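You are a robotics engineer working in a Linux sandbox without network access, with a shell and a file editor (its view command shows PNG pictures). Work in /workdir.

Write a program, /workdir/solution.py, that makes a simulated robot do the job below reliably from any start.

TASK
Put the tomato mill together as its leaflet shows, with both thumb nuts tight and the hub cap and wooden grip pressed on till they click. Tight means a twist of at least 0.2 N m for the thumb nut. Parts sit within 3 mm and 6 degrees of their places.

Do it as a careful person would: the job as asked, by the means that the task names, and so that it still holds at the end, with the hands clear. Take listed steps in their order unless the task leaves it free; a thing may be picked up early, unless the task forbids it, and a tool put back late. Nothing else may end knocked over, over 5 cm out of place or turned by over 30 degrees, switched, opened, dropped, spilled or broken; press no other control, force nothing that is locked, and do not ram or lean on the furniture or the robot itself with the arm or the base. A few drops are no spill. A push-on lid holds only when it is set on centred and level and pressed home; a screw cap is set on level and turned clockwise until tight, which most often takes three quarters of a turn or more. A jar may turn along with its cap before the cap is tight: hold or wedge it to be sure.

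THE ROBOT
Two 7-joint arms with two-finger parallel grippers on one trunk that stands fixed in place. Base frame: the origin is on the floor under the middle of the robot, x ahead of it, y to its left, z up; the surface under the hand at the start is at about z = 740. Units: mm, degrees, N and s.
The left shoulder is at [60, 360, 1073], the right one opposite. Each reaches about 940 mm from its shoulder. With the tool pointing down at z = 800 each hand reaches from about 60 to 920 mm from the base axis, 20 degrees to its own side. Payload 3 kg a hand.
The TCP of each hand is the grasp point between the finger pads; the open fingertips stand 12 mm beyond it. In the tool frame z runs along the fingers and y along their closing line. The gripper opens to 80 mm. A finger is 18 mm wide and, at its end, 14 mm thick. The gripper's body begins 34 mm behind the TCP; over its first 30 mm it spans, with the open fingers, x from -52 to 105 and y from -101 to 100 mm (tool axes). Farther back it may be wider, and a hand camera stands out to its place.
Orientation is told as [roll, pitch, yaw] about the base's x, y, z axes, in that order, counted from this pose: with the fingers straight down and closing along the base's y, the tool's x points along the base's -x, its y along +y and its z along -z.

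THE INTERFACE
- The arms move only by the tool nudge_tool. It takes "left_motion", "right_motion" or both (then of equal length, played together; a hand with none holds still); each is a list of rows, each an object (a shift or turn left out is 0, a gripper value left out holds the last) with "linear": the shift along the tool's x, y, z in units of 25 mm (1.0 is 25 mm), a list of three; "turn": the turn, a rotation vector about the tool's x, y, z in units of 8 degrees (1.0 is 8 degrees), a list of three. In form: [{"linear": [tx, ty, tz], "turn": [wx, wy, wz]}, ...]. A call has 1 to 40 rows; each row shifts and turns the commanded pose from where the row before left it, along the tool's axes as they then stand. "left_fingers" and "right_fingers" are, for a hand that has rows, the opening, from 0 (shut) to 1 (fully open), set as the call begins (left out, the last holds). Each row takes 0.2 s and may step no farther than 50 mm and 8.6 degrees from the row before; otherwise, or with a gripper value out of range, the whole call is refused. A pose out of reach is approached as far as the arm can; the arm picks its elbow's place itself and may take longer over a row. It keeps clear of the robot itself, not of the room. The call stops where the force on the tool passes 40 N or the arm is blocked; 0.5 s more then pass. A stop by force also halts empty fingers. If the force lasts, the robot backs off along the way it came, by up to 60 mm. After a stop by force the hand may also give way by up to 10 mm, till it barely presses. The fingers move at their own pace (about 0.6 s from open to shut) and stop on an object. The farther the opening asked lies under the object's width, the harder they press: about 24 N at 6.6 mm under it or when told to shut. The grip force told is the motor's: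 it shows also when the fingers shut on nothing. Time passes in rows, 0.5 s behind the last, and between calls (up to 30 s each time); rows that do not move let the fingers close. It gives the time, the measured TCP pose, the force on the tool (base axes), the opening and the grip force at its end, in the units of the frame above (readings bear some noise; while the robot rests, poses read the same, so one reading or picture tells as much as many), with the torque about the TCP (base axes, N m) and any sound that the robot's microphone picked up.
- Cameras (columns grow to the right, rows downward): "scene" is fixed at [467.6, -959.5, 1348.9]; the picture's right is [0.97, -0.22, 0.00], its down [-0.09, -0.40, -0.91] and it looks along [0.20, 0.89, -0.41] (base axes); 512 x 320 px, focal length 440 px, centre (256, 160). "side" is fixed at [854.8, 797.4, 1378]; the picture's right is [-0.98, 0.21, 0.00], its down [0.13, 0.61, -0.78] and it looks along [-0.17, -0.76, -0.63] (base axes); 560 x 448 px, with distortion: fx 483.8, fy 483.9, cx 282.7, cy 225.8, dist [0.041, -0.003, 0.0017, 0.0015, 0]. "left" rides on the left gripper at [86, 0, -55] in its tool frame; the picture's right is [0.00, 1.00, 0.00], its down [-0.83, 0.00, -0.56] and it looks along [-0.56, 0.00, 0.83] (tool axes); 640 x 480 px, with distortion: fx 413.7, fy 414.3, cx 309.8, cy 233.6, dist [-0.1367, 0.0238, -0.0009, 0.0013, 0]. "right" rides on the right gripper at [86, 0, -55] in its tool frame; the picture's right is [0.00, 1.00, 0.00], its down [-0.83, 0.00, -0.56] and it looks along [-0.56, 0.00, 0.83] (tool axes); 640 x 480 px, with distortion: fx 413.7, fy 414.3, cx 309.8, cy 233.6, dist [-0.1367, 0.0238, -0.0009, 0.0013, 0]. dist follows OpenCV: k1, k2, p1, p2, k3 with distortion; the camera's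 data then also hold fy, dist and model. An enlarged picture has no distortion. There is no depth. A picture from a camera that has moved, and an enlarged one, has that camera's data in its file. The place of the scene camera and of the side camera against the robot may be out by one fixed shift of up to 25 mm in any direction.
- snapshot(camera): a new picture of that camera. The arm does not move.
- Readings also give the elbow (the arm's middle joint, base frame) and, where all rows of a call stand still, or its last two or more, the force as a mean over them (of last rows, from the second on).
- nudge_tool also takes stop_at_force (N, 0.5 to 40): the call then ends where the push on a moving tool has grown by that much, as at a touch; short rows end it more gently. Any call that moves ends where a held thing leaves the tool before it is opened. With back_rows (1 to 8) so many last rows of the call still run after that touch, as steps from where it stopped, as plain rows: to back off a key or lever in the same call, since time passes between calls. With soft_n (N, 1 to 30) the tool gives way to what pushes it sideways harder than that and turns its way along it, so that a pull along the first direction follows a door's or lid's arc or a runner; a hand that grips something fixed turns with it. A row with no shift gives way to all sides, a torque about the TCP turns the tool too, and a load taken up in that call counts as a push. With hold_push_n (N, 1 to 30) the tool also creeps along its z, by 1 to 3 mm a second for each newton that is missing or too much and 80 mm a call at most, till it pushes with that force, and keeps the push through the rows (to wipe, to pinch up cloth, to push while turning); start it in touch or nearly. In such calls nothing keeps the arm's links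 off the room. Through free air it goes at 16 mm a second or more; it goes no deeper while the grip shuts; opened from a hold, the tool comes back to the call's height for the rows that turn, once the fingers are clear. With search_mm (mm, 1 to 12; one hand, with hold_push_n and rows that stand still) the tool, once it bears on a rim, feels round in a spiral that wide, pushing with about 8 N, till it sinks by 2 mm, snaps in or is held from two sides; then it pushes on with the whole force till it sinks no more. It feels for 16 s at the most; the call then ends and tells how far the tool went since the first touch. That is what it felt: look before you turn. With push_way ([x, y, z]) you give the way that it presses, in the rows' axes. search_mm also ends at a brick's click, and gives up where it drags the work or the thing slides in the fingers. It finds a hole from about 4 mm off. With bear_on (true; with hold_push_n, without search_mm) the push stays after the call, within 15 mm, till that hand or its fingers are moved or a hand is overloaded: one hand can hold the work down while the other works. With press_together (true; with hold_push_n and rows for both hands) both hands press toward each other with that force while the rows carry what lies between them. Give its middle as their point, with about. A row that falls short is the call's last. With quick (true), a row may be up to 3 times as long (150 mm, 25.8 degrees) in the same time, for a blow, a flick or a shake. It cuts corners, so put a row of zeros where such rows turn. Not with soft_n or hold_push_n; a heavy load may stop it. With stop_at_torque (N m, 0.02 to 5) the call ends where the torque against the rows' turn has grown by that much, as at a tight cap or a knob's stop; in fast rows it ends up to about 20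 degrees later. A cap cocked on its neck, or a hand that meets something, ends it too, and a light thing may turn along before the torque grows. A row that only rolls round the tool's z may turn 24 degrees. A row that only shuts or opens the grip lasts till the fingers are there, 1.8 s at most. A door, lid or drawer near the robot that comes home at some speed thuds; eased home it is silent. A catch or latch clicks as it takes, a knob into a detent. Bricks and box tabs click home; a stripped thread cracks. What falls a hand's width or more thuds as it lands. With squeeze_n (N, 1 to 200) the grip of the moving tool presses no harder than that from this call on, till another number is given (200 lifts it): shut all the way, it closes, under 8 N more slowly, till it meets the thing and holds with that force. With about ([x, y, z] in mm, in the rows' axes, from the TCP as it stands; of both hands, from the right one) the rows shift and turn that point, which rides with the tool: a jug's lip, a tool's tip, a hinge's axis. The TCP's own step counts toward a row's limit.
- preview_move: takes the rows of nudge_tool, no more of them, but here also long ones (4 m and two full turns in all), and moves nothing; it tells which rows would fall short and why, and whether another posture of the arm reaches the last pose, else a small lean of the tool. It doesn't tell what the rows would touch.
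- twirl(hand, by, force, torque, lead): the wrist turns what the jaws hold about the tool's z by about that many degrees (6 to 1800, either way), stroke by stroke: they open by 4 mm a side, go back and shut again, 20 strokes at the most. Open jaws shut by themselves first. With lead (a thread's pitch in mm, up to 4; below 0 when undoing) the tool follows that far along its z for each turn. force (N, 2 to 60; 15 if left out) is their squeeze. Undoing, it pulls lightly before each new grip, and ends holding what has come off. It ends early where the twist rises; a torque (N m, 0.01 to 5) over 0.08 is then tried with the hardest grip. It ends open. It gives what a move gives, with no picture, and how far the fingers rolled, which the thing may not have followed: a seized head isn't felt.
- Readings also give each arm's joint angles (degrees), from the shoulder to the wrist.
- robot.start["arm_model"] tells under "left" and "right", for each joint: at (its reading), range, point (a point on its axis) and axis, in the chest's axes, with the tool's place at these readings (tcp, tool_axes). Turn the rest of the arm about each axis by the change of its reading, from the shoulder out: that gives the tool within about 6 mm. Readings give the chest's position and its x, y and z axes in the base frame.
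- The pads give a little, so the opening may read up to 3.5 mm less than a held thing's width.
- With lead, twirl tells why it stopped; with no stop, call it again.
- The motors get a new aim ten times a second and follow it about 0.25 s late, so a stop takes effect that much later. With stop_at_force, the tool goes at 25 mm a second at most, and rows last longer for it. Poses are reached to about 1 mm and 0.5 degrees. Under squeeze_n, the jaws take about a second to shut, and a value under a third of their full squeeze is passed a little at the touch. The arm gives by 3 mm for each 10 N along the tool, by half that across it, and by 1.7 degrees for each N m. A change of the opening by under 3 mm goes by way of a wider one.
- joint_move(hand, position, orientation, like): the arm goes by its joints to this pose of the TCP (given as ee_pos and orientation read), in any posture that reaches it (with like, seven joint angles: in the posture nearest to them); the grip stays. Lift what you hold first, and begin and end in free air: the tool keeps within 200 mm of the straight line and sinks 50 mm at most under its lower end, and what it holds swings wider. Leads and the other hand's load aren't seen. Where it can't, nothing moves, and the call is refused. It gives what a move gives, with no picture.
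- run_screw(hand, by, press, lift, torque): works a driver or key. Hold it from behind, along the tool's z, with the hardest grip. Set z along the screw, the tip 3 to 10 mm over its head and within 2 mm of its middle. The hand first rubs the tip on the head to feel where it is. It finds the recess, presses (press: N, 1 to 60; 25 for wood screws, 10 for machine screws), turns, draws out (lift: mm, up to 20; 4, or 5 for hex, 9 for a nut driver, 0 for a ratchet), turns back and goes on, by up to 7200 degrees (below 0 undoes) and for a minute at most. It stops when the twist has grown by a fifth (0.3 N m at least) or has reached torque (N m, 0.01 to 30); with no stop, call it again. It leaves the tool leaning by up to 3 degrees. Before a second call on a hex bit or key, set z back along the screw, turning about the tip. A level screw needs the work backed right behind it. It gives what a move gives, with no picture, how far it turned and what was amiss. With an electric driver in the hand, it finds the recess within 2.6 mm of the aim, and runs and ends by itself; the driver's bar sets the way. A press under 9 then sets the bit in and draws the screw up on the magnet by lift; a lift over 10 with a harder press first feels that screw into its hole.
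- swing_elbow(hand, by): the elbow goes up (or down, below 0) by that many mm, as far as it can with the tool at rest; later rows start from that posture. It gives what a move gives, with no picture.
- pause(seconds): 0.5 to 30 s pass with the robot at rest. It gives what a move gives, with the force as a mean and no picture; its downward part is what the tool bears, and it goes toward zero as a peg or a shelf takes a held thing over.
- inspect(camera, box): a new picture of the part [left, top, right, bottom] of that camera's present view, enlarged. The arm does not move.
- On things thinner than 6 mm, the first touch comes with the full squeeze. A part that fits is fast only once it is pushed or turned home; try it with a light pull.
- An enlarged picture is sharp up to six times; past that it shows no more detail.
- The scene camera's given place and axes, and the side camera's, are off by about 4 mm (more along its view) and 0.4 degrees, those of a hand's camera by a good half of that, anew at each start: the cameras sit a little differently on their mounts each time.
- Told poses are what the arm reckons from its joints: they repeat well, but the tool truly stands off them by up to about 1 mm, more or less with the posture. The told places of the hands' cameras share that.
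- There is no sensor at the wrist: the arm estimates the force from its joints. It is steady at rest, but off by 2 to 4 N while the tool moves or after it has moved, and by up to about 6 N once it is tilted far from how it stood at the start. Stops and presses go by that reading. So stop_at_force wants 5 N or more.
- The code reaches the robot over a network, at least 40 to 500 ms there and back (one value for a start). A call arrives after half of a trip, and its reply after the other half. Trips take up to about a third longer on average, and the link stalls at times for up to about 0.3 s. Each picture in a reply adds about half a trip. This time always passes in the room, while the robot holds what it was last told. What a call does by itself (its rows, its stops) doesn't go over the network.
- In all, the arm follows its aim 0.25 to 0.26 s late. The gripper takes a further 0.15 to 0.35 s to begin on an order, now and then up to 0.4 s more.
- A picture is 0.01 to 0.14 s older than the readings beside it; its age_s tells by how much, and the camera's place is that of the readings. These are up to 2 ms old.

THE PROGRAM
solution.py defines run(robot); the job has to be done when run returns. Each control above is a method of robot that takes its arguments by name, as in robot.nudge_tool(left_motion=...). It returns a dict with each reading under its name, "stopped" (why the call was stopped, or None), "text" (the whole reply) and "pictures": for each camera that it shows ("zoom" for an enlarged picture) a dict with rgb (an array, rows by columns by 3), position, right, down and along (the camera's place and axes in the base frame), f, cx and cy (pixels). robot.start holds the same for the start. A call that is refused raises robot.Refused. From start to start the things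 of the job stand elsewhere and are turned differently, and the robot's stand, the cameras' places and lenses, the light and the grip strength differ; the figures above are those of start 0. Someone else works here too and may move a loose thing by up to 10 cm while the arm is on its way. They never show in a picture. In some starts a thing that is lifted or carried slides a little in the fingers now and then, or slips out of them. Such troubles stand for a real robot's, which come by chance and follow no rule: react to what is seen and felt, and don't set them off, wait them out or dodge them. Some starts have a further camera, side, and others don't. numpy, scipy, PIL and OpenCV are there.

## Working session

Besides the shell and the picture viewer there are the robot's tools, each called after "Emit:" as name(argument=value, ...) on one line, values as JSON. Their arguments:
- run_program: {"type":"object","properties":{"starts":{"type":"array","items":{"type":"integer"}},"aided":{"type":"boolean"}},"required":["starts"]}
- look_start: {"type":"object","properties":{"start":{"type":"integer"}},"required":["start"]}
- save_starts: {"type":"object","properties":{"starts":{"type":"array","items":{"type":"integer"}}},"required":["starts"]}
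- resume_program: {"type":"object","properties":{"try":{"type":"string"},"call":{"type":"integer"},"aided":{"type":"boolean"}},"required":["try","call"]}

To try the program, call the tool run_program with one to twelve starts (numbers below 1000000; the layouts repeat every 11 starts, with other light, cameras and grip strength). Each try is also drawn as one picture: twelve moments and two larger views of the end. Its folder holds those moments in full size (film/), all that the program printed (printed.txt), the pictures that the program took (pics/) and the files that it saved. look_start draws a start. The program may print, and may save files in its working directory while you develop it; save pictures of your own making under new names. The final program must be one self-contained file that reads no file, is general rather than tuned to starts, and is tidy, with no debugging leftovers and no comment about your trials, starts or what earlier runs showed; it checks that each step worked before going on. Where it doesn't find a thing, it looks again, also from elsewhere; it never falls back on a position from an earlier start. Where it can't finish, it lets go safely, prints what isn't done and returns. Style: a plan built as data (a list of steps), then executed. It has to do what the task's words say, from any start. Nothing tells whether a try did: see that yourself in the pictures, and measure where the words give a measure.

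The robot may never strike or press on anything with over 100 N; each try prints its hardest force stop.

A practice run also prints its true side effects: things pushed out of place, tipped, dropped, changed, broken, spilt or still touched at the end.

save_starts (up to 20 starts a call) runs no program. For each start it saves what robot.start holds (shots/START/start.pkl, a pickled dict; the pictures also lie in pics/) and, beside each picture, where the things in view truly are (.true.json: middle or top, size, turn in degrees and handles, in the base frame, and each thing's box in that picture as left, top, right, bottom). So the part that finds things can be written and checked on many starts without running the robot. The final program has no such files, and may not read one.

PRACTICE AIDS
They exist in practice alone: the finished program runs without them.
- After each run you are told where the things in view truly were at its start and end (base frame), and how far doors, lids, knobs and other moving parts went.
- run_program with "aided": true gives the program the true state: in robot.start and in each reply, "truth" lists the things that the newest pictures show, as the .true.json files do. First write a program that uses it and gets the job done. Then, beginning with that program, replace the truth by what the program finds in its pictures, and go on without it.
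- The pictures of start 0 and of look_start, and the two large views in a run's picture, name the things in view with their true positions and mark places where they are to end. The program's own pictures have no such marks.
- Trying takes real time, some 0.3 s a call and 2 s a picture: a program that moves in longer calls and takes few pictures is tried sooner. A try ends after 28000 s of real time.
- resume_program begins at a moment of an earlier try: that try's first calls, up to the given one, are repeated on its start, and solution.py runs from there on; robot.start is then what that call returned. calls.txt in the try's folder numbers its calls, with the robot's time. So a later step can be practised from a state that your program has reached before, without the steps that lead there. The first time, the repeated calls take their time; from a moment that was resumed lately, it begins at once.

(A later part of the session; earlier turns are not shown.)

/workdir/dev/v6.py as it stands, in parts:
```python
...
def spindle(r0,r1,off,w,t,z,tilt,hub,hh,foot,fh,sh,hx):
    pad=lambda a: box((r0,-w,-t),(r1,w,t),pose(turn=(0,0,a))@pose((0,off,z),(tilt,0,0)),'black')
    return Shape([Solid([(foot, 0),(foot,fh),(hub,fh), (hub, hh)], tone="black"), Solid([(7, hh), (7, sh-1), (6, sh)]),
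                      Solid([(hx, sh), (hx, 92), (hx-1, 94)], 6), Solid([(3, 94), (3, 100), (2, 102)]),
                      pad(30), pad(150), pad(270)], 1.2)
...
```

```bash
cd /workdir; ls runs | tail -22; for r in runs/031* runs/032*; do echo == $r; wc $r/printed.txt; cut -c1-420 $r/printed.txt | head -70; done
```

```text
034_start30
034_start31
034_start32
034_start33
034_start34
034_start35
034_start36
034_start37
034_start38
034_start39
034_start40
035_start41
035_start42
035_start43
035_start44
035_start45
035_start46
035_start47
035_start48
035_start49
035_start50
036_start44
== runs/031_start29
 101 1693 8656 runs/031_start29/printed.txt
time_s: 776.2
left_ee_pos: [767.0, 44.1, 918.0]
left_orientation: [0.0, 0.4, -100.5]
left_force: [-0.1, 1.6, 1.8]
left_mean force: [-0.35, 1.48, 1.75]
left_torque: [-0.1, -0.06, -0.42]
left_width: 40.6
left_gripper_force: 0.1
left_joint angles: [16.0, 53.4, 13.9, 60.2, -12.4, 67.8, -71.4]
left_elbow: [343.9, 258.1, 1197.0]
right_ee_pos: [460.5, -340.0, 1103.1]
right_orientation: [0.2, -0.2, 0.2]
right_force: [2.0, -0.1, -2.8]
right_mean force: [2.07, -0.04, -2.84]
right_torque: [-0.1, 0.16, 0.05]
right_width: 80.1
right_gripper_force: 0.0
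right_joint angles: [54.7, -39.6, -44.2, 140.0, -27.7, 72.4, 26.5]
right_elbow: [17.0, -520.0, 1354.0]
chest position: [0.1, -0.1, 1072.9]
chest axes: [[1.0, 0.0, 0.0], [0.0, 1.0, 0.0], [0.0, 0.0, 1.0]]
fingers rolled: 770.0
strokes: 7
   TRUTH {'mill stand': ([761.0, 122.0, 828.0], -85.0), 'thumb nut': ([767.0, 44.0, 909.0], -26.0)}
to20 pos [767.1  44.1 918.2] yaw 20.0 F [0.9, 1.7, 1.1] T [-0.26, 0.04, -0.28] w 40.6 g 0.0 t 780.5 
--- free
free pos [767.   44.  918.2] yaw 15.8 F [0.5, 1.9, 0.5] T [-0.25, -0.08, -0.29] w 40.6 g 0.0 t 781.4 
free pos [766.9  43.8 918.2] yaw 11.9 F [0.5, 2.0, 0.9] T [-0.21, 0.08, -0.37] w 40.6 g 0.0 t 782.3 
free pos [766.9  43.9 918.1] yaw 8.1 F [0.1, 2.2, 0.8] T [-0.13, 0.08, -0.31] w 40.6 g 0.1 t 783.1 
free pos [766.6  43.7 918.4] yaw 4.0 F [0.2, 2.1, 0.2] T [-0.18, -0.08, -0.28] w 40.6 g 0.1 t 784.0 
free pos [766.7  43.8 918.4] yaw -0.1 F [0.6, 1.6, 0.7] T [-0.14, -0.03, -0.33] w 40.6 g 0.0 t 784.9 
free pos [766.8  44.1 918.3] yaw -3.9 F [0.4, 1.8, 1.4] T [-0.16, -0.08, -0.23] w 40.6 g 0.1 t 785.8 
pause pos [766.7  43.9 918.3] yaw -3.9 F [0.3, 1.9, 1.2] T [-0.22, -0.11, -0.26] w 40.6 g 0.1 t 787.4 
to20 pos [767.3  44.4 918.8] yaw 20.2 F [-0.7, 2.1, 0.0] T [-0.23, -0.09, -0.19] w 40.6 g 0.0 t 788.7 
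fing pos [767.2  44.4 918.5] yaw 20.0 F [-1.0, 2.4, 0.2] T [-0.31, -0.08, -0.27] w 40.6 g 0.1 t 789.9 
free stop 0.05 pos [766.9  44.5 918.2] yaw -43.9 F [1.4, 2.4, 0.8] T [-0.23, 0.04, -0.31] w 40.6 g 0.1 t 793.8 
to20 pos [767.2  44.6 918.5] yaw 19.9 F [1.3, 2.4, 1.2] T [-0.19, 0.13, -0.27] w 40.6 g 0.2 t 796.0 
fing pos [767.2  44.5 918.3] yaw 19.6 F [1.3, 2.4, 1.5] T [-0.16, 0.1, -0.27] w 40.6 g 0.0 t 797.3 
free stop 0.10 pos [767.1  44.6 918.2] yaw -44.1 F [0.2, 0.5, 0.7] T [0.09, -0.09, -0.31] w 40.6 g 0.1 t 801.2 
to20 pos [766.8  44.2 917.8] yaw 20.1 F [1.1, 2.4, 1.3] T [-0.27, 0.16, -0.23] w 40.6 g 0.1 t 803.7 
fing pos [766.8  44.4 918.4] yaw 19.9 F [1.1, 2.2, 1.2] T [-0.24, 0.15, -0.33] w 40.6 g 0.0 t 804.9 
free stop 0.15 pos [766.7  44.  917.9] yaw -44.0 F [-0.2, 2.6, 1.7] T [-0.29, -0.09, -0.41] w 40.6 g 0.0 t 808.8 
to20 pos [766.9  43.8 918.1] yaw 19.9 F [1.2, 2.7, 0.7] T [0.01, 0.12, -0.35] w 40.6 g 0.1 t 811.3 
fing pos [766.9  43.8 918.1] yaw 19.9 F [1.4, 2.7, 0.9] T [-0.06, 0.07, -0.4] w 40.6 g 0.2 t 812.5 
free stop 0.20 pos [766.8  44.  918.5] yaw -44.3 F [-0.1, 1.5, 0.3] T [-0.03, -0.06, -0.37] w 40.6 g 0.2 t 816.4 
--- gripped
to20 pos [766.7  43.6 918.2] yaw 20.5 F [0.1, 2.2, 2.5] T [-0.13, 0.02, -0.46] w 40.6 g 0.1 t 818.9 
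pause pos [767.   43.9 918.1] yaw 20.3 F [0.1, 1.9, 2.3] T [-0.05, 0.02, -0.42] w 40.6 g 0.1 t 820.5 
fing pos [767.1  43.8 918.1] yaw 20.2 F [-0.2, 2.2, 2.7] T [-0.32, -0.04, -0.36] w 25.8 g 21.2 t 822.0 
pause pos [767.1  43.8 918.1] yaw 20.2 F [-1.3, 2.1, 3.4] T [-0.23, 0.08, -0.23] w 25.8 g 20.8 t 823.6 
grip pos [767.1  43.8 918.1] yaw 19.5 F [0.4, 1.5, 1.9] T [-0.21, 0.04, -0.13] w 25.8 g 21.4 t 824.5 
grip pos [767.2  43.8 918.1] yaw 18.8 F [-0.3, 2.0, 2.5] T [-0.18, 0.14, -0.17] w 25.8 g 21.5 t 825.4 
grip pos [767.3  43.9 918. ] yaw 17.6 F [0.3, 1.6, 2.2] T [-0.07, 0.14, -0.11] w 25.8 g 21.1 t 826.3 
grip pos [767.4  43.9 918. ] yaw 16.5 F [0.5, 2.1, 2.3] T [-0.16, 0.06, -0.08] w 25.8 g 21.5 t 827.1 
grip pos [767.4  43.9 918. ] yaw 15.6 F [0.1, 2.6, 2.7] T [-0.33, -0.05, 0.03] w 25.8 g 21.1 t 828.0 
grip pos [767.4  43.9 918. ] yaw 14.7 F [0.6, 2.1, 2.6] T [-0.39, -0.13, -0.04] w 25.8 g 21.0 t 828.9 
grip pos [767.3  43.9 918. ] yaw 10.5 F [0.2, 2.0, 2.1] T [-0.1, -0.09, -0.28] w 26.0 g 20.7 t 829.8 
grip pos [767.4  44.  918.3] yaw 6.4 F [-0.3, 1.6, 2.3] T [-0.21, -0.04, -0.14] w 26.3 g 21.2 t 830.6 
grip pos [767.   43.8 918.1] yaw 2.2 F [-0.6, 0.9, 1.8] T [-0.34, -0.12, -0.26] w 26.3 g 21.1 t 831.6 
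grip pos [766.8  43.9 918.1] yaw -1.6 F [-0.4, 1.7, 2.5] T [-0.33, -0.11, -0.15] w 26.3 g 20.6 t 832.5 
grip pos [766.9  43.9 918. ] yaw -5.6 F [0.6, 1.0, 1.6] T [-0.27, 0.01, -0.27] w 26.0 g 20.9 t 833.3 
pause pos [766.9  43.9 918. ] yaw -5.7 F [0.6, 1.8, 1.8] T [-0.19, 0.02, -0.4] w 26.0 g 20.5 t 835.0 
fing pos [766.8  43.9 918. ] yaw -5.7 F [-0.2, 1.6, 1.7] T [-0.3, 0.01, -0.26] w 40.9 g 0.1 t 836.6 
pause pos [766.8  43.9 918. ] yaw -5.7 F [-0.3, 1.5, 1.7] T [-0.23, -0.02, -0.26] w 40.9 g 0.0 t 838.3 
   TRUTH {'mill stand': ([761.0, 122.0, 828.0], -85.0), 'thumb nut': ([767.0, 44.0, 909.0], -27.0)}
to20 pos [767.1  44.3 918.1] yaw 19.8 F [-0.8, 1.9, 0.2] T [-0.26, -0.16, -0.25] w 40.9 g 0.1 t 840.3 
pause pos [767.1  44.3 918.2] yaw 19.7 F [-1.0, 1.5, 0.2] T [-0.21, -0.14, -0.27] w 40.9 g 0.1 t 841.9 
fing pos [767.2  43.9 918.1] yaw 19.6 F [1.1, -0.5, 0.1] T [-0.12, -0.11, -0.34] w 25.8 g 20.7 t 843.6 
pause pos [767.2  43.9 918.1] yaw 19.6 F [-1.8, 0.6, 1.3] T [-0.07, 0.07, -0.24] w 25.8 g 20.6 t 845.2 
grip pos [767.2  43.9 918.1] yaw 19.4 F [-1.6, 1.1, 1.1] T [-0.06, -0.01, -0.09] w 25.8 g 21.2 t 846.1 
== runs/032_start29
  30  369 2085 runs/032_start29/printed.txt
   TRUTH {'mill stand': ([761.0, 122.0, 828.0], -85.0), 'thumb nut': ([767.0, 44.0, 909.0], -26.0)}
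free slow .2 yaw 0.0 Tz -0.3 w 40.6 t 789.0 
grip from 20 step 0.50 stop 0.20 yaw 0.0 Tz -0.28 w 26.3 t 801.2 
grip from 25 step 1.00 stop 0.20 yaw -14.3 Tz -0.07 w 25.8 t 814.6 
grip from 30 step 0.50 stop 0.25 yaw 10.1 Tz 0.0 w 26.0 t 828.9 
grip from 20 step 1.00 stop 0.25 yaw -19.7 Tz -0.28 w 25.8 t 842.4 
grip from 25 step 0.50 stop 0.30 yaw 5.7 Tz -0.09 w 26.3 t 856.4 
grip from 20 step 0.25 stop 0.30 yaw 10.3 Tz -0.03 w 25.8 t 869.6 
grip from 27 step 0.50 stop 0.20 yaw 7.6 Tz -0.2 w 26.0 t 883.6 
grip from 20 step 2.00 stop 0.20 yaw -19.4 Tz -0.09 w 25.8 t 893.0 
   TRUTH {'mill stand': ([761.0, 121.0, 828.0], -86.0), 'thumb nut': ([767.0, 44.0, 909.0], -31.0)}
loosen
undo slow yaw -10.3 Tz -0.61 w 26.0 t 906.2 
   TRUTH {'mill stand': ([761.0, 121.0, 828.0], -85.0), 'thumb nut': ([767.0, 44.0, 909.0], -30.0)}
undo yaw 29.7 Tz -0.51 w 26.3 t 911.1 
   TRUTH {'mill stand': ([761.0, 121.0, 828.0], -85.0), 'thumb nut': ([767.0, 44.0, 909.0], -29.0)}
redo stop .2 yaw 0.0 Tz -0.3 w 26.3 t 924.5 
   TRUTH {'mill stand': ([761.0, 121.0, 828.0], -86.0), 'thumb nut': ([767.0, 44.0, 909.0], -30.0)}
redo stop .2 yaw 0.1 Tz -0.16 w 26.3 t 938.2 
   TRUTH {'mill stand': ([761.0, 121.0, 828.0], -86.0), 'thumb nut': ([767.0, 44.0, 909.0], -31.0)}
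redo stop .2 yaw 0.3 Tz -0.07 w 26.3 t 952.1 
   TRUTH {'mill stand': ([761.0, 121.0, 828.0], -86.0), 'thumb nut': ([767.0, 44.0, 909.0], -31.0)}
redo stop .2 yaw 0.4 Tz -0.31 w 26.3 t 965.7 
   TRUTH {'mill stand': ([761.0, 121.0, 828.0], -86.0), 'thumb nut': ([767.0, 44.0, 909.0], -32.0)}
redo stop .2 yaw 0.2 Tz -0.32 w 26.3 t 979.2 
   TRUTH {'mill stand': ([761.0, 121.0, 828.0], -86.0), 'thumb nut': ([767.0, 44.0, 909.0], -32.0)}
redo full yaw 0.0 Tz -0.31 w 26.3 t 992.7 
   TRUTH {'mill stand': ([761.0, 121.0, 828.0], -86.0), 'thumb nut': ([767.0, 44.0, 909.0], -33.0)}
redo full yaw 0.1 Tz -0.21 w 26.3 t 1006.1 
   TRUTH {'mill stand': ([761.0, 121.0, 828.0], -86.0), 'thumb nut': ([767.0, 44.0, 909.0], -33.0)}
```

```bash
cd /workdir; cmp solution.py runs/035_start41/solution.py && echo "solution.py is the tested file"; grep -n "^import\|^from\|open(\|pickle\|truth\|\.save\|imwrite\|print(" solution.py; grep -n -i "start [0-9]\|trial\|debug\|TODO\|earlier run" solution.py; python3 - <<'E'
import numpy as np
# stand start; then at the end: stand(x,y,turn), cup, bowl, sieve, spring, bridge(+turn), cap, sleeves, nuts, crank(+turn), grip, spindle(+turn)
D={41:((820,111),(780,125,-98),(779,125),(780,124),(781,124),(781,123),(780,124,-98),(780,124),(790,202),(769,47),(769,47),(790,202),(777,100,-98),(773,75),(779,127,-97)),
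42:((805,110),(772,115,-95),(772,115),(771,116),(772,116),(772,115),(772,116,-95),(772,115),(778,193),(765,38),(778,193),(765,38),(770,92,-95),(767,67),(770,119,-97)),
43:((819,110),(758,118,-84),(758,118),(759,118),(759,117),(759,116),(758,118,-85),(759,117),(766,41),(751,195),(766,40),(751,196),(760,93,-85),(762,68),(756,120,-86)),
44:((819,119),(775,134,-87),(776,133),(776,134),(776,133),(775,133),(775,134,-88),(775,133),(778,56),(771,212),(779,56),(771,212),(776,110,-87),(778,84),(779,133,153)),
45:((819,120),(767,126,-84),(768,126),(767,127),(767,126),(768,126),(767,126,-85),(767,125),(774,49),(759,203),(775,49),(759,204),(769,102,-85),(771,77),(772,126,153)),
46:((812,108),(769,113,-90),(770,113),(770,114),(770,113),(770,113),(770,113,-90),(770,113),(769,36),(769,192),(769,191),(770,35),(770,90,-91),(769,64),(768,117,-92)),
47:((802,122),(768,126,-87),(768,127),(769,126),(769,125),(769,126),(769,126,-87),(769,125),(773,48),(765,204),(764,204),(772,48),(770,102,-87),(772,76),(767,122,35)),
48:((814,118),(787,126,-98),(787,126),(788,125),(787,125),(788,124),(787,126,-98),(788,125),(799,202),(776,48),(798,203),(776,48),(784,102,-98),(780,77),(786,129,-99)),
49:((801,99),(765,104,-93),(765,104),(766,104),(766,103),(766,103),(765,104,-94),(766,104),(770,181),(760,27),(770,182),(760,26),(764,80,-95),(762,55),(770,104,147)),
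50:((824,111),(786,123,-98),(786,123),(787,123),(787,123),(787,123),(787,123,-98),(787,123),(797,201),(774,46),(798,200),(775,46),(783,100,-99),(779,75),(785,120,22))}
for s,d in D.items():
    c=np.array(d[1][:2]);a=np.radians(d[1][2]);u=np.array([np.cos(a),np.sin(a)]);e=lambda p,q:np.linalg.norm(np.array(p[:2])-q)
    ax=max(e(p,c) for p in d[2:8]);po=max(min(e(p,c+78*u),e(p,c-78*u)) for p in d[8:12])
    b=np.radians(d[14][2]+213);sp=np.array(d[14][:2])-3.7*np.array([np.cos(b),np.sin(b)])
    print(s,"slid %.0f | on axis %.1f | on posts %.1f | crank %.1f mm %d deg | grip %.1f | spindle axis %.1f"%(e(d[0],c),ax,po,e(d[12],c+24*u),d[12][2]-d[1][2],e(d[13],c+49*u),e(sp,c)))
E
```

```text
solution.py is the tested file
7:import functools
8:import itertools
9:from collections import Counter, namedtuple
11:import cv2
12:import numpy as np
13:from scipy import ndimage
14:from scipy.spatial import cKDTree
15:from scipy.spatial.transform import Rotation
2224:                        print(f"nut: resists a twist of {torque:.2f} N m")
2296:                print(f"{step.kind}: {trouble}")
2305:                print(trouble)
2312:    print("Not done: " + ", ".join(step.kind for step in undone) if undone else "The mill is put together.")
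41 slid 42 | on axis 2.2 | on posts 0.9 | crank 1.3 mm 0 deg | grip 1.5 | spindle axis 1.5
42 slid 33 | on axis 1.4 | on posts 0.9 | crank 0.9 mm 0 deg | grip 1.1 | spindle axis 0.8
43 slid 62 | on axis 2.2 | on posts 1.3 | crank 1.2 mm -1 deg | grip 1.7 | spindle axis 1.0
44 slid 46 | on axis 1.4 | on posts 1.1 | crank 0.3 mm 0 deg | grip 1.2 | spindle axis 1.4
45 slid 52 | on axis 1.0 | on posts 1.3 | crank 0.5 mm -1 deg | grip 1.2 | spindle axis 1.4
46 slid 43 | on axis 1.4 | on posts 1.0 | crank 1.4 mm -1 deg | grip 0.0 | spindle axis 1.2
47 slid 34 | on axis 1.4 | on posts 1.1 | crank 0.7 mm 0 deg | grip 1.8 | spindle axis 0.7
48 slid 28 | on axis 2.2 | on posts 1.7 | crank 0.4 mm 0 deg | grip 0.5 | spindle axis 0.6
49 slid 36 | on axis 1.4 | on posts 1.3 | crank 0.3 mm -2 deg | grip 0.4 | spindle axis 1.3
50 slid 40 | on axis 1.0 | on posts 1.2 | crank 0.8 mm -1 deg | grip 0.6 | spindle axis 1.1
```

View /workdir/runs/035_start45/film.png

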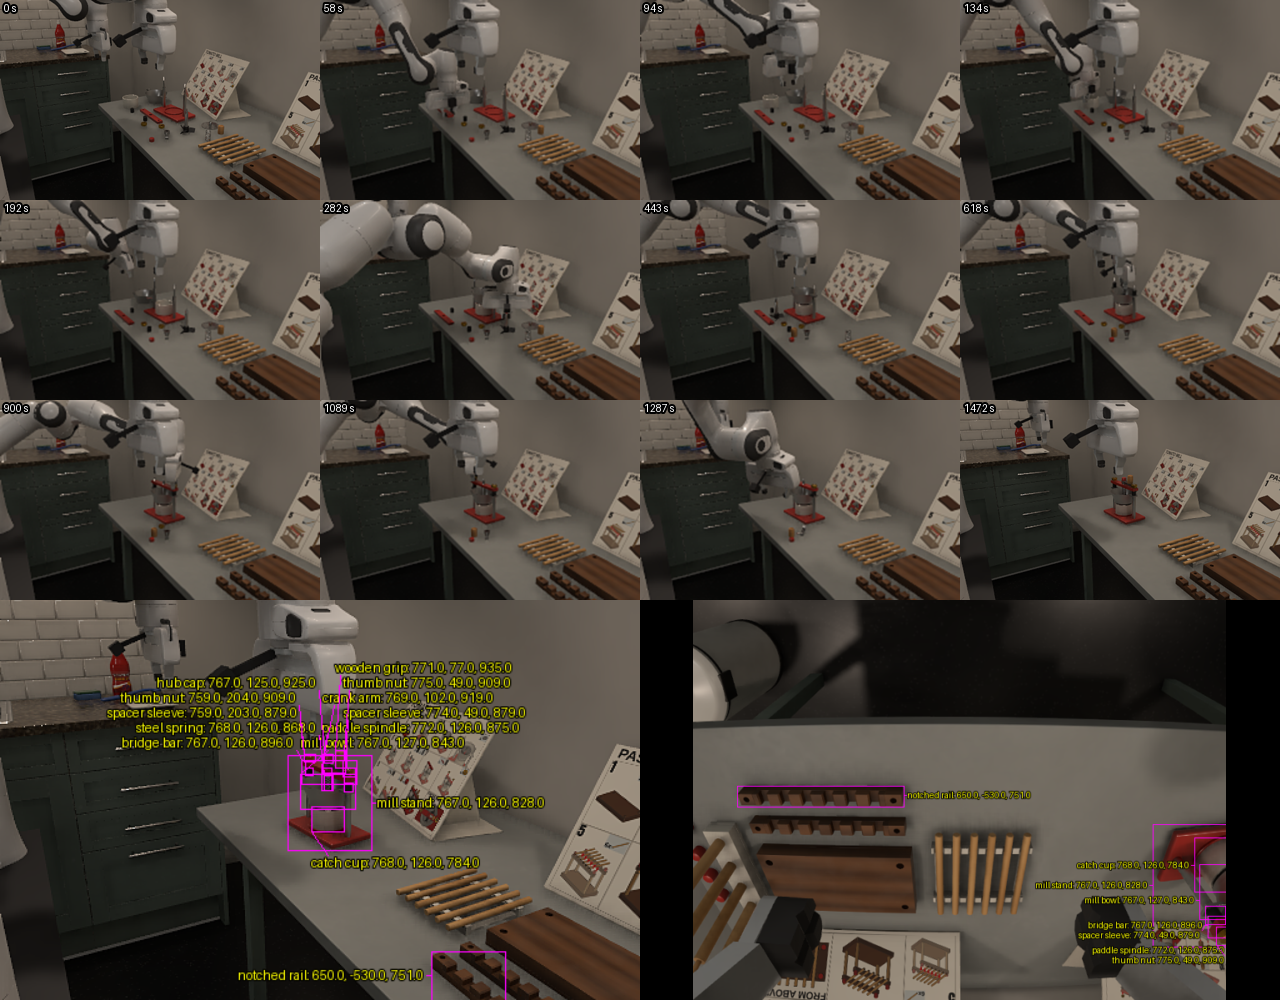

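View /workdir/runs/035_start48/film.png

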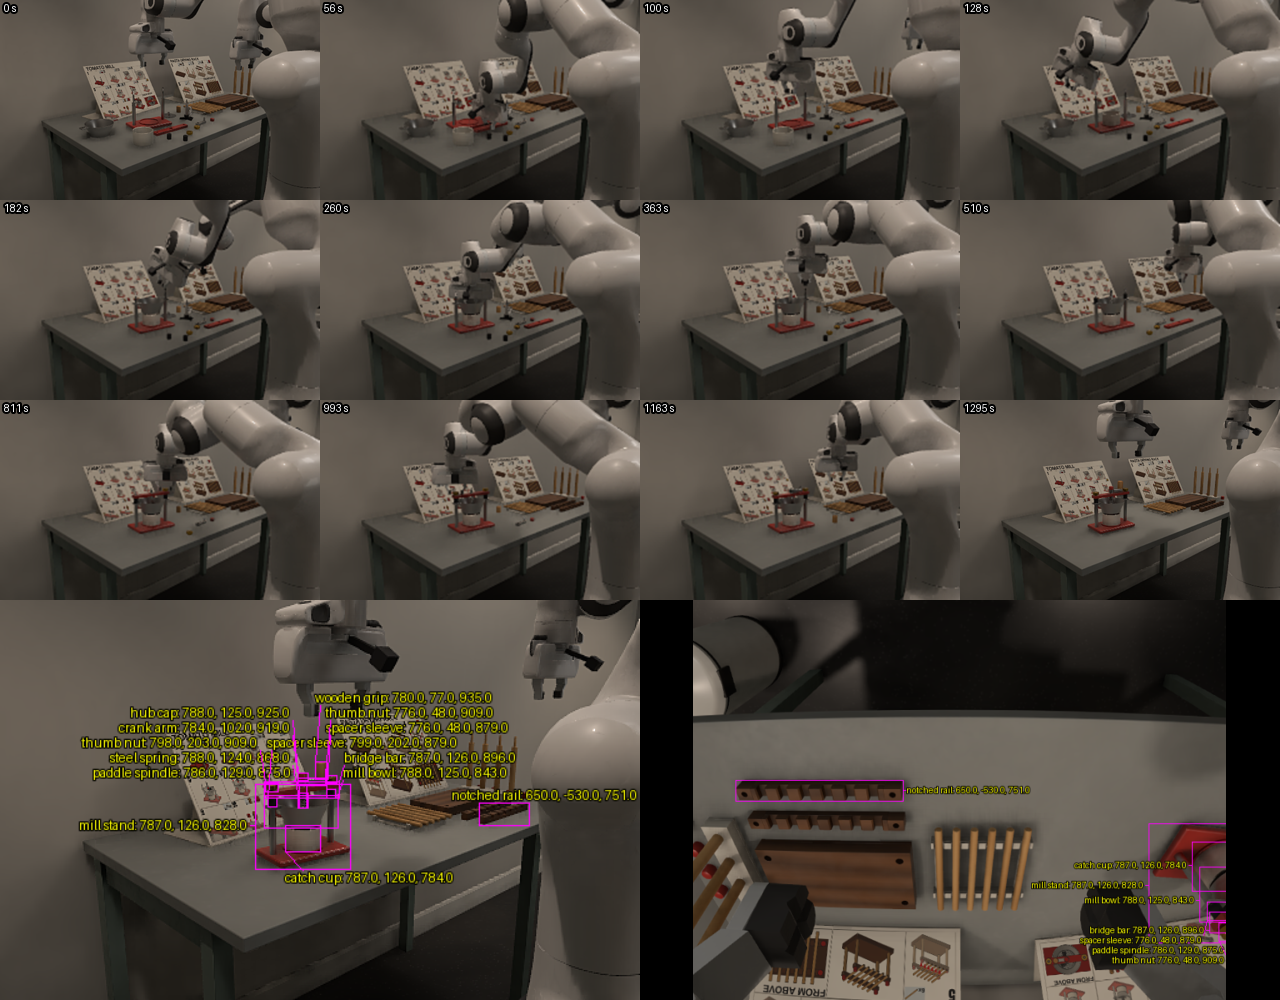

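```bash
cd /workdir; grep -n "click" solution.py; grep -n "def press_on" -A32 solution.py; sed -n '1,6p;1558,1588p' solution.py
```

```text
953:        self.pose, self.fitted, self.clicked = None, False, False
1767:        part.clicked = part.idles = False
2068:        return -4 < above < slack and beside < (6 if part.clicked else 3.5)
2181:        if (part := self.lying_on(step)) and part.clicked:
2187:        part.clicked = "snap" in hand.heard
2188:        if not part.clicked:
2189:            raise Trouble(f"the {part.kind} doesn't click")
2179:    def press_on(self, step):
2180-        hand = self.left
2181-        if (part := self.lying_on(step)) and part.clicked:
2182-            return self.confirm(step, part, self.face_seat(step, part))
2183-        watchers, part = self.bring_on(step), hand.held
2184-        for force in (12, 20, 30):
2185-            if "snap" not in hand.heard:
2186-                hand.feel(raised(hand.aim, -12), force, 1.5)
2187-        part.clicked = "snap" in hand.heard
2188-        if not part.clicked:
2189-            raise Trouble(f"the {part.kind} doesn't click")
2190-        self.let_go(hand)
2191-        self.confirm(step, part, watchers)
2192-
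2193-    def screw_on(self, step):
2194-        hand, part = self.left, self.lying_on(step, step.drop)
2195-        if part and (self.sits(step, part, part.pose) or not part.idles):
2196-            self.park(self.right)
2197-            over = tool_pose(self.seat(step)[:3, 3] + 60 * Z, -40)
2198-            self.travel(hand, over, NUT + SPARE)
2199-            hand.move([over])
2200-            self.views_of(step, part, part.pose, [hand])
2201-        else:
2202-            self.bring_on(step)
2203-            part, hand.held = hand.held, None
2204-            part.pose = hand.tool @ hand.carried
2205-            hand.fingers(NUT + 8)
2206-            self.park(self.right)
2207-        part.idles = not self.run_down(self.seat(step)[:3, 3], part.pose[2, 3])
2208-        hand.move([raised(hand.aim, 45)], 10)
2209-        if part.idles:
2210-            part.pose = None
2211-            raise Trouble("the nut doesn't get tight")
"""Put the tomato mill together.

The left hand builds the mill with its fingers pointing down. The right hand fetches what lies
beyond the left one's reach and watches each fit from the side. Parts are found by matching solid
models of them to the hand cameras' pictures. Units are mm, degrees and N; poses are 4 x 4 matrices.
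"""
Fitting = namedtuple("Fitting", "action kind guide at entry drop halt twist", defaults=(0, 0, 0))
# A part that can turn is set straight by pinching it where it belongs: at this place in the stand's
# frame, along a line at this angle to the posts' line, where it is so wide.
Pinch = namedtuple("Pinch", "action kind at line width")
Slide = namedtuple("Slide", "action kind")
PLAN = [
    Slide("draw_near", "stand"),
    Fitting("set_in", "cup", "stand", (0, 0, 18), entry=4),
    Fitting("set_in", "bowl", "stand", (0, 0, 78), entry=53, halt=43, twist=0.6),
    Fitting("set_in", "sieve", "bowl", (0, 0, 3), entry=20),
    Fitting("set_in", "spindle", "sieve", (0, 0, 3), entry=28),
    Fitting("set_in", "sleeve", "stand", (POST, 0, 128), entry=48),
    Fitting("set_in", "sleeve", "stand", (-POST, 0, 128), entry=48),
    Fitting("set_in", "spring", "spindle", (0, 0, 24), entry=78, drop=9),
    Fitting("set_in", "bridge", "stand", (0, 0, 150), entry=36, halt=18, twist=0.6),
    Fitting("screw_on", "nut", "stand", (POST, 0, 162), entry=14, drop=7),
    Fitting("screw_on", "nut", "stand", (-POST, 0, 162), entry=14, drop=7),
    Pinch("true_up", "spindle", (0, 0, 179), line=120, width=10.2),
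    Fitting("set_in", "crank", "spindle", (0, 0, 81.5), entry=21, twist=7),
    Fitting("press_on", "grip", "crank", (CRANK, 0, 12), entry=16),
    Pinch("true_up", "crank", (CRANK, 0, 206), line=90, width=24.5),
    Fitting("press_on", "cap", "spindle", (0, 0, 94), entry=8),     # last, since it levels the crank
]
TRIES = 8           # for each step
TIGHT = 0.2         # N m
PITCH = 1.25        # of the posts' thread
# Where the hands look from: over the near half of the table, and then down on its far half.
SURVEYS = [[(side, tool_pose((640, y, 1040), 0, (0, 8, 0))) for side, y in ((0, 300), (0, 130), (1, -20), (1, -190))],
           [(side, tool_pose((x, y, 1030), yaw, (0, -30, 0)))
            for side, x, y, yaw in ((0, 810, 340, -175), (0, 790, 130, -180), (1, 760, 0, 190), (1, 790, -200, 180))]]
```

```bash
cd /workdir; find . /tmp -iname "*leaf*" -not -path "*/bash_jobs/*" 2>/dev/null | head; ls; ls runs | head -8; ls runs/001*/ runs/001*/pics | head -60; ls *.md dev 2>/dev/null
```

```text
dev
mk
pics
runs
shots
solution.py
src
start0
v
002_start0
003_start0
004_start0
005_start0
006_start0
007_start0
008_start0
008_start1
dev:
base0.py
base1.py
build.sh
cache_0.pkl
cache_1.pkl
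cache_10.pkl
cache_2.pkl
cache_3.pkl
cache_4.pkl
cache_5.pkl
cache_6.pkl
cache_7.pkl
cache_8.pkl
cache_9.pkl
drill.py
ed.py
fing.py
flip.py
lg.py
mk.sh
mock.py
mont.py
p1.py
q.py
rt.py
t1.py
tools.py
tr.py
v1.py
v10.py
v11.py
v12.py
v13.py
v14.py
v15.py
v16.py
v17.py
v18.py
v2.py
v3.py
v4.py
v5.py
v6.py
v7.py
v8.py
v9.py
vt.py
wrap.py
x1.pyls: cannot access 'runs/001*/': No such file or directory
ls: cannot access 'runs/001*/pics': No such file or directory
```

```bash
cd /workdir; ls -tr v | head -50; ls -tr pics | head; ls runs/002_start0 runs/002_start0/pics | head -70; cat runs/002_start0/solution.py | head -70
```

```text
o.txt
b.png
c.png
o2.txt
6.png
o1.txt
0.png
d1.png
d4.png
d.png
a.png
c13.png
runs/002_start0:
calls.txt
film
film.png
pics
printed.txt
solution.py

runs/002_start0/pics:
000_left.json
000_left.png
000_right.json
000_right.png
000_scene.json
000_scene.png
000_side.json
000_side.png
001_zoom.json
001_zoom.png
003_left.json
003_left.png
004_zoom.json
004_zoom.png
005_zoom.json
005_zoom.png
006_zoom.json
006_zoom.png
007_zoom.json
007_zoom.png
import numpy as np, cv2, pickle
from scipy.spatial.transform import Rotation as Rot
R0=np.diag([-1.,1.,-1.])
def rot(rpy): return Rot.from_euler('xyz',rpy,degrees=True).as_matrix()@R0
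class Arm:
    def __init__(s,robot):
        s.r=robot; s.last=robot.start
    def pose(s,h): return np.array(s.last[h+'_ee_pos'],float), rot(s.last[h+'_orientation'])
    def rows(s,h,p1,R1,step=45,astep=8):
        p,R=s.pose(h); p1=np.array(p1,float)
        w=Rot.from_matrix(R.T@R1).as_rotvec()
        n=int(max(1,np.ceil(np.linalg.norm(p1-p)/step),np.ceil(np.degrees(np.linalg.norm(w))/astep)))
        out=[]
        for i in range(n):
            Ri=R@Rot.from_rotvec(w*i/n).as_matrix()
            out.append({'linear':(Ri.T@(p1-p)/n/25).tolist(),'turn':(np.degrees(w)/n/8).tolist()})
        return out
    def go(s,h,p1,rpy,fingers=None,step=45,**k):
        R1=rot(rpy) if np.shape(rpy)==(3,) else rpy
        rows=s.rows(h,p1,R1,step)
        for i in range(0,len(rows),40):
            a={h+'_motion':rows[i:i+40]}
            if fingers is not None: a[h+'_fingers']=fingers
            s.last=s.r.nudge_tool(**a,**k)
        print(h,'->',np.round(p1,1),np.round(rpy,1).tolist(),'| at',s.last[h+'_ee_pos'],s.last[h+'_orientation'],s.last['stopped'],'F',s.last[h+'_force'],'w',s.last[h+'_width'],'t',s.last['time_s'],list(s.last.get('pictures',{})))
        return s.last
def run(robot):
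    a=Arm(robot)
    r=robot.inspect(camera='scene',box=[310,70,450,200]); print(r['text'], r.keys())
    r=a.go('left',[720,60,1080],[0,-25,0]); print(r['text'])
    r=robot.snapshot(camera='left'); print(r['text'], r.keys())
    for box in ([120,120,320,270],[320,120,520,270],[120,240,320,390],[320,240,520,390]):
        r=robot.inspect(camera='left',box=box)
        print({k:(v if k!='rgb' else v.shape) for k,v in r['pictures']['zoom'].items()})
```

```bash
cd /workdir; python3 - <<'E'
from PIL import Image
ims=[Image.open(f'runs/002_start0/pics/00{i}_zoom.png').convert('RGB') for i in (4,5,6,7)]
w,h=ims[0].size; print(w,h)
m=Image.new('RGB',(2*w,2*h))
for i,im in enumerate(ims): m.paste(im,(i%2*w,i//2*h))
m.save('v/leaflet_check.png')
E
```

```text
640 480
```

View /workdir/v/leaflet_check.png

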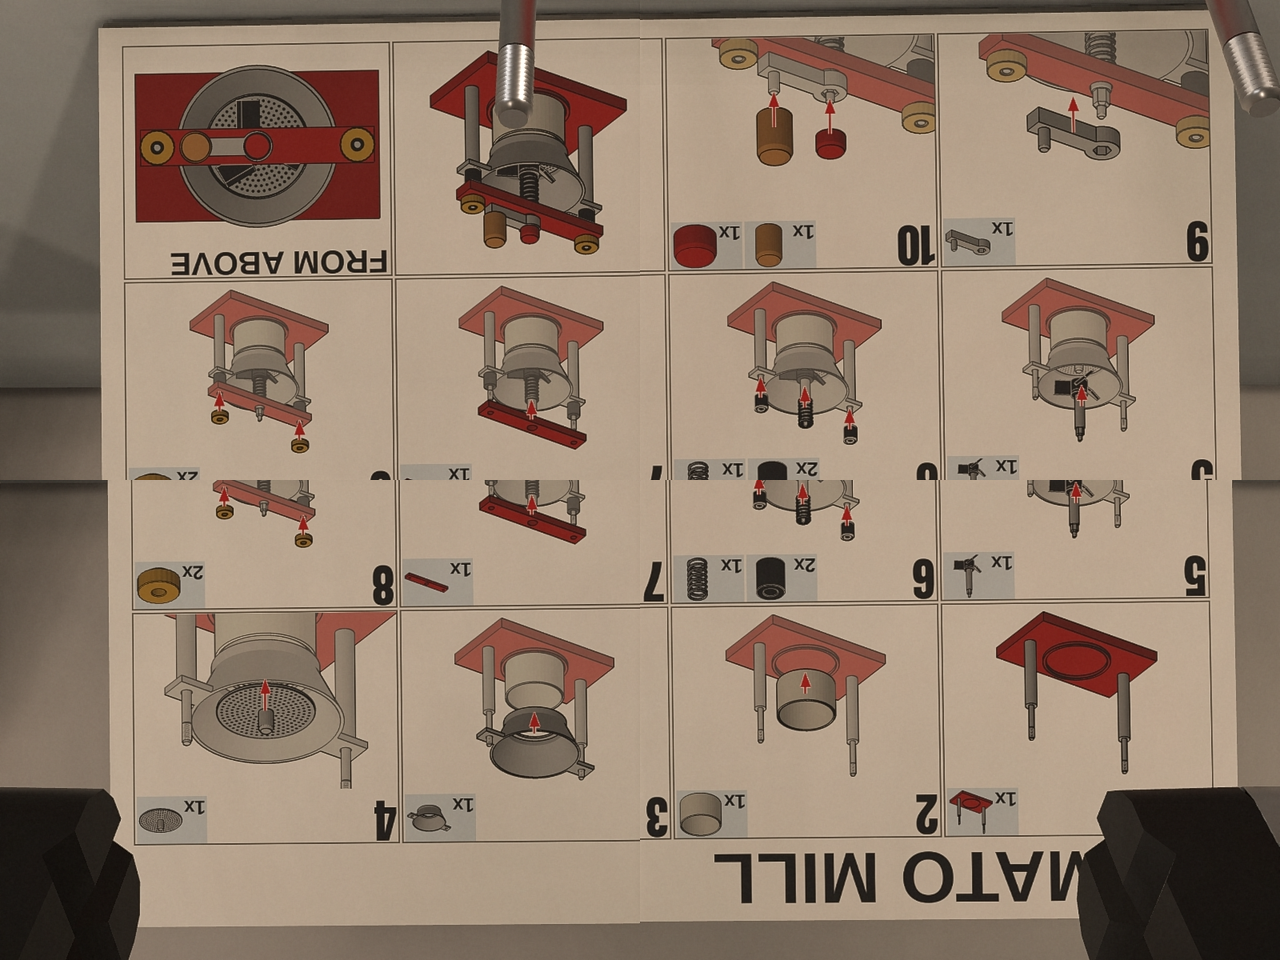

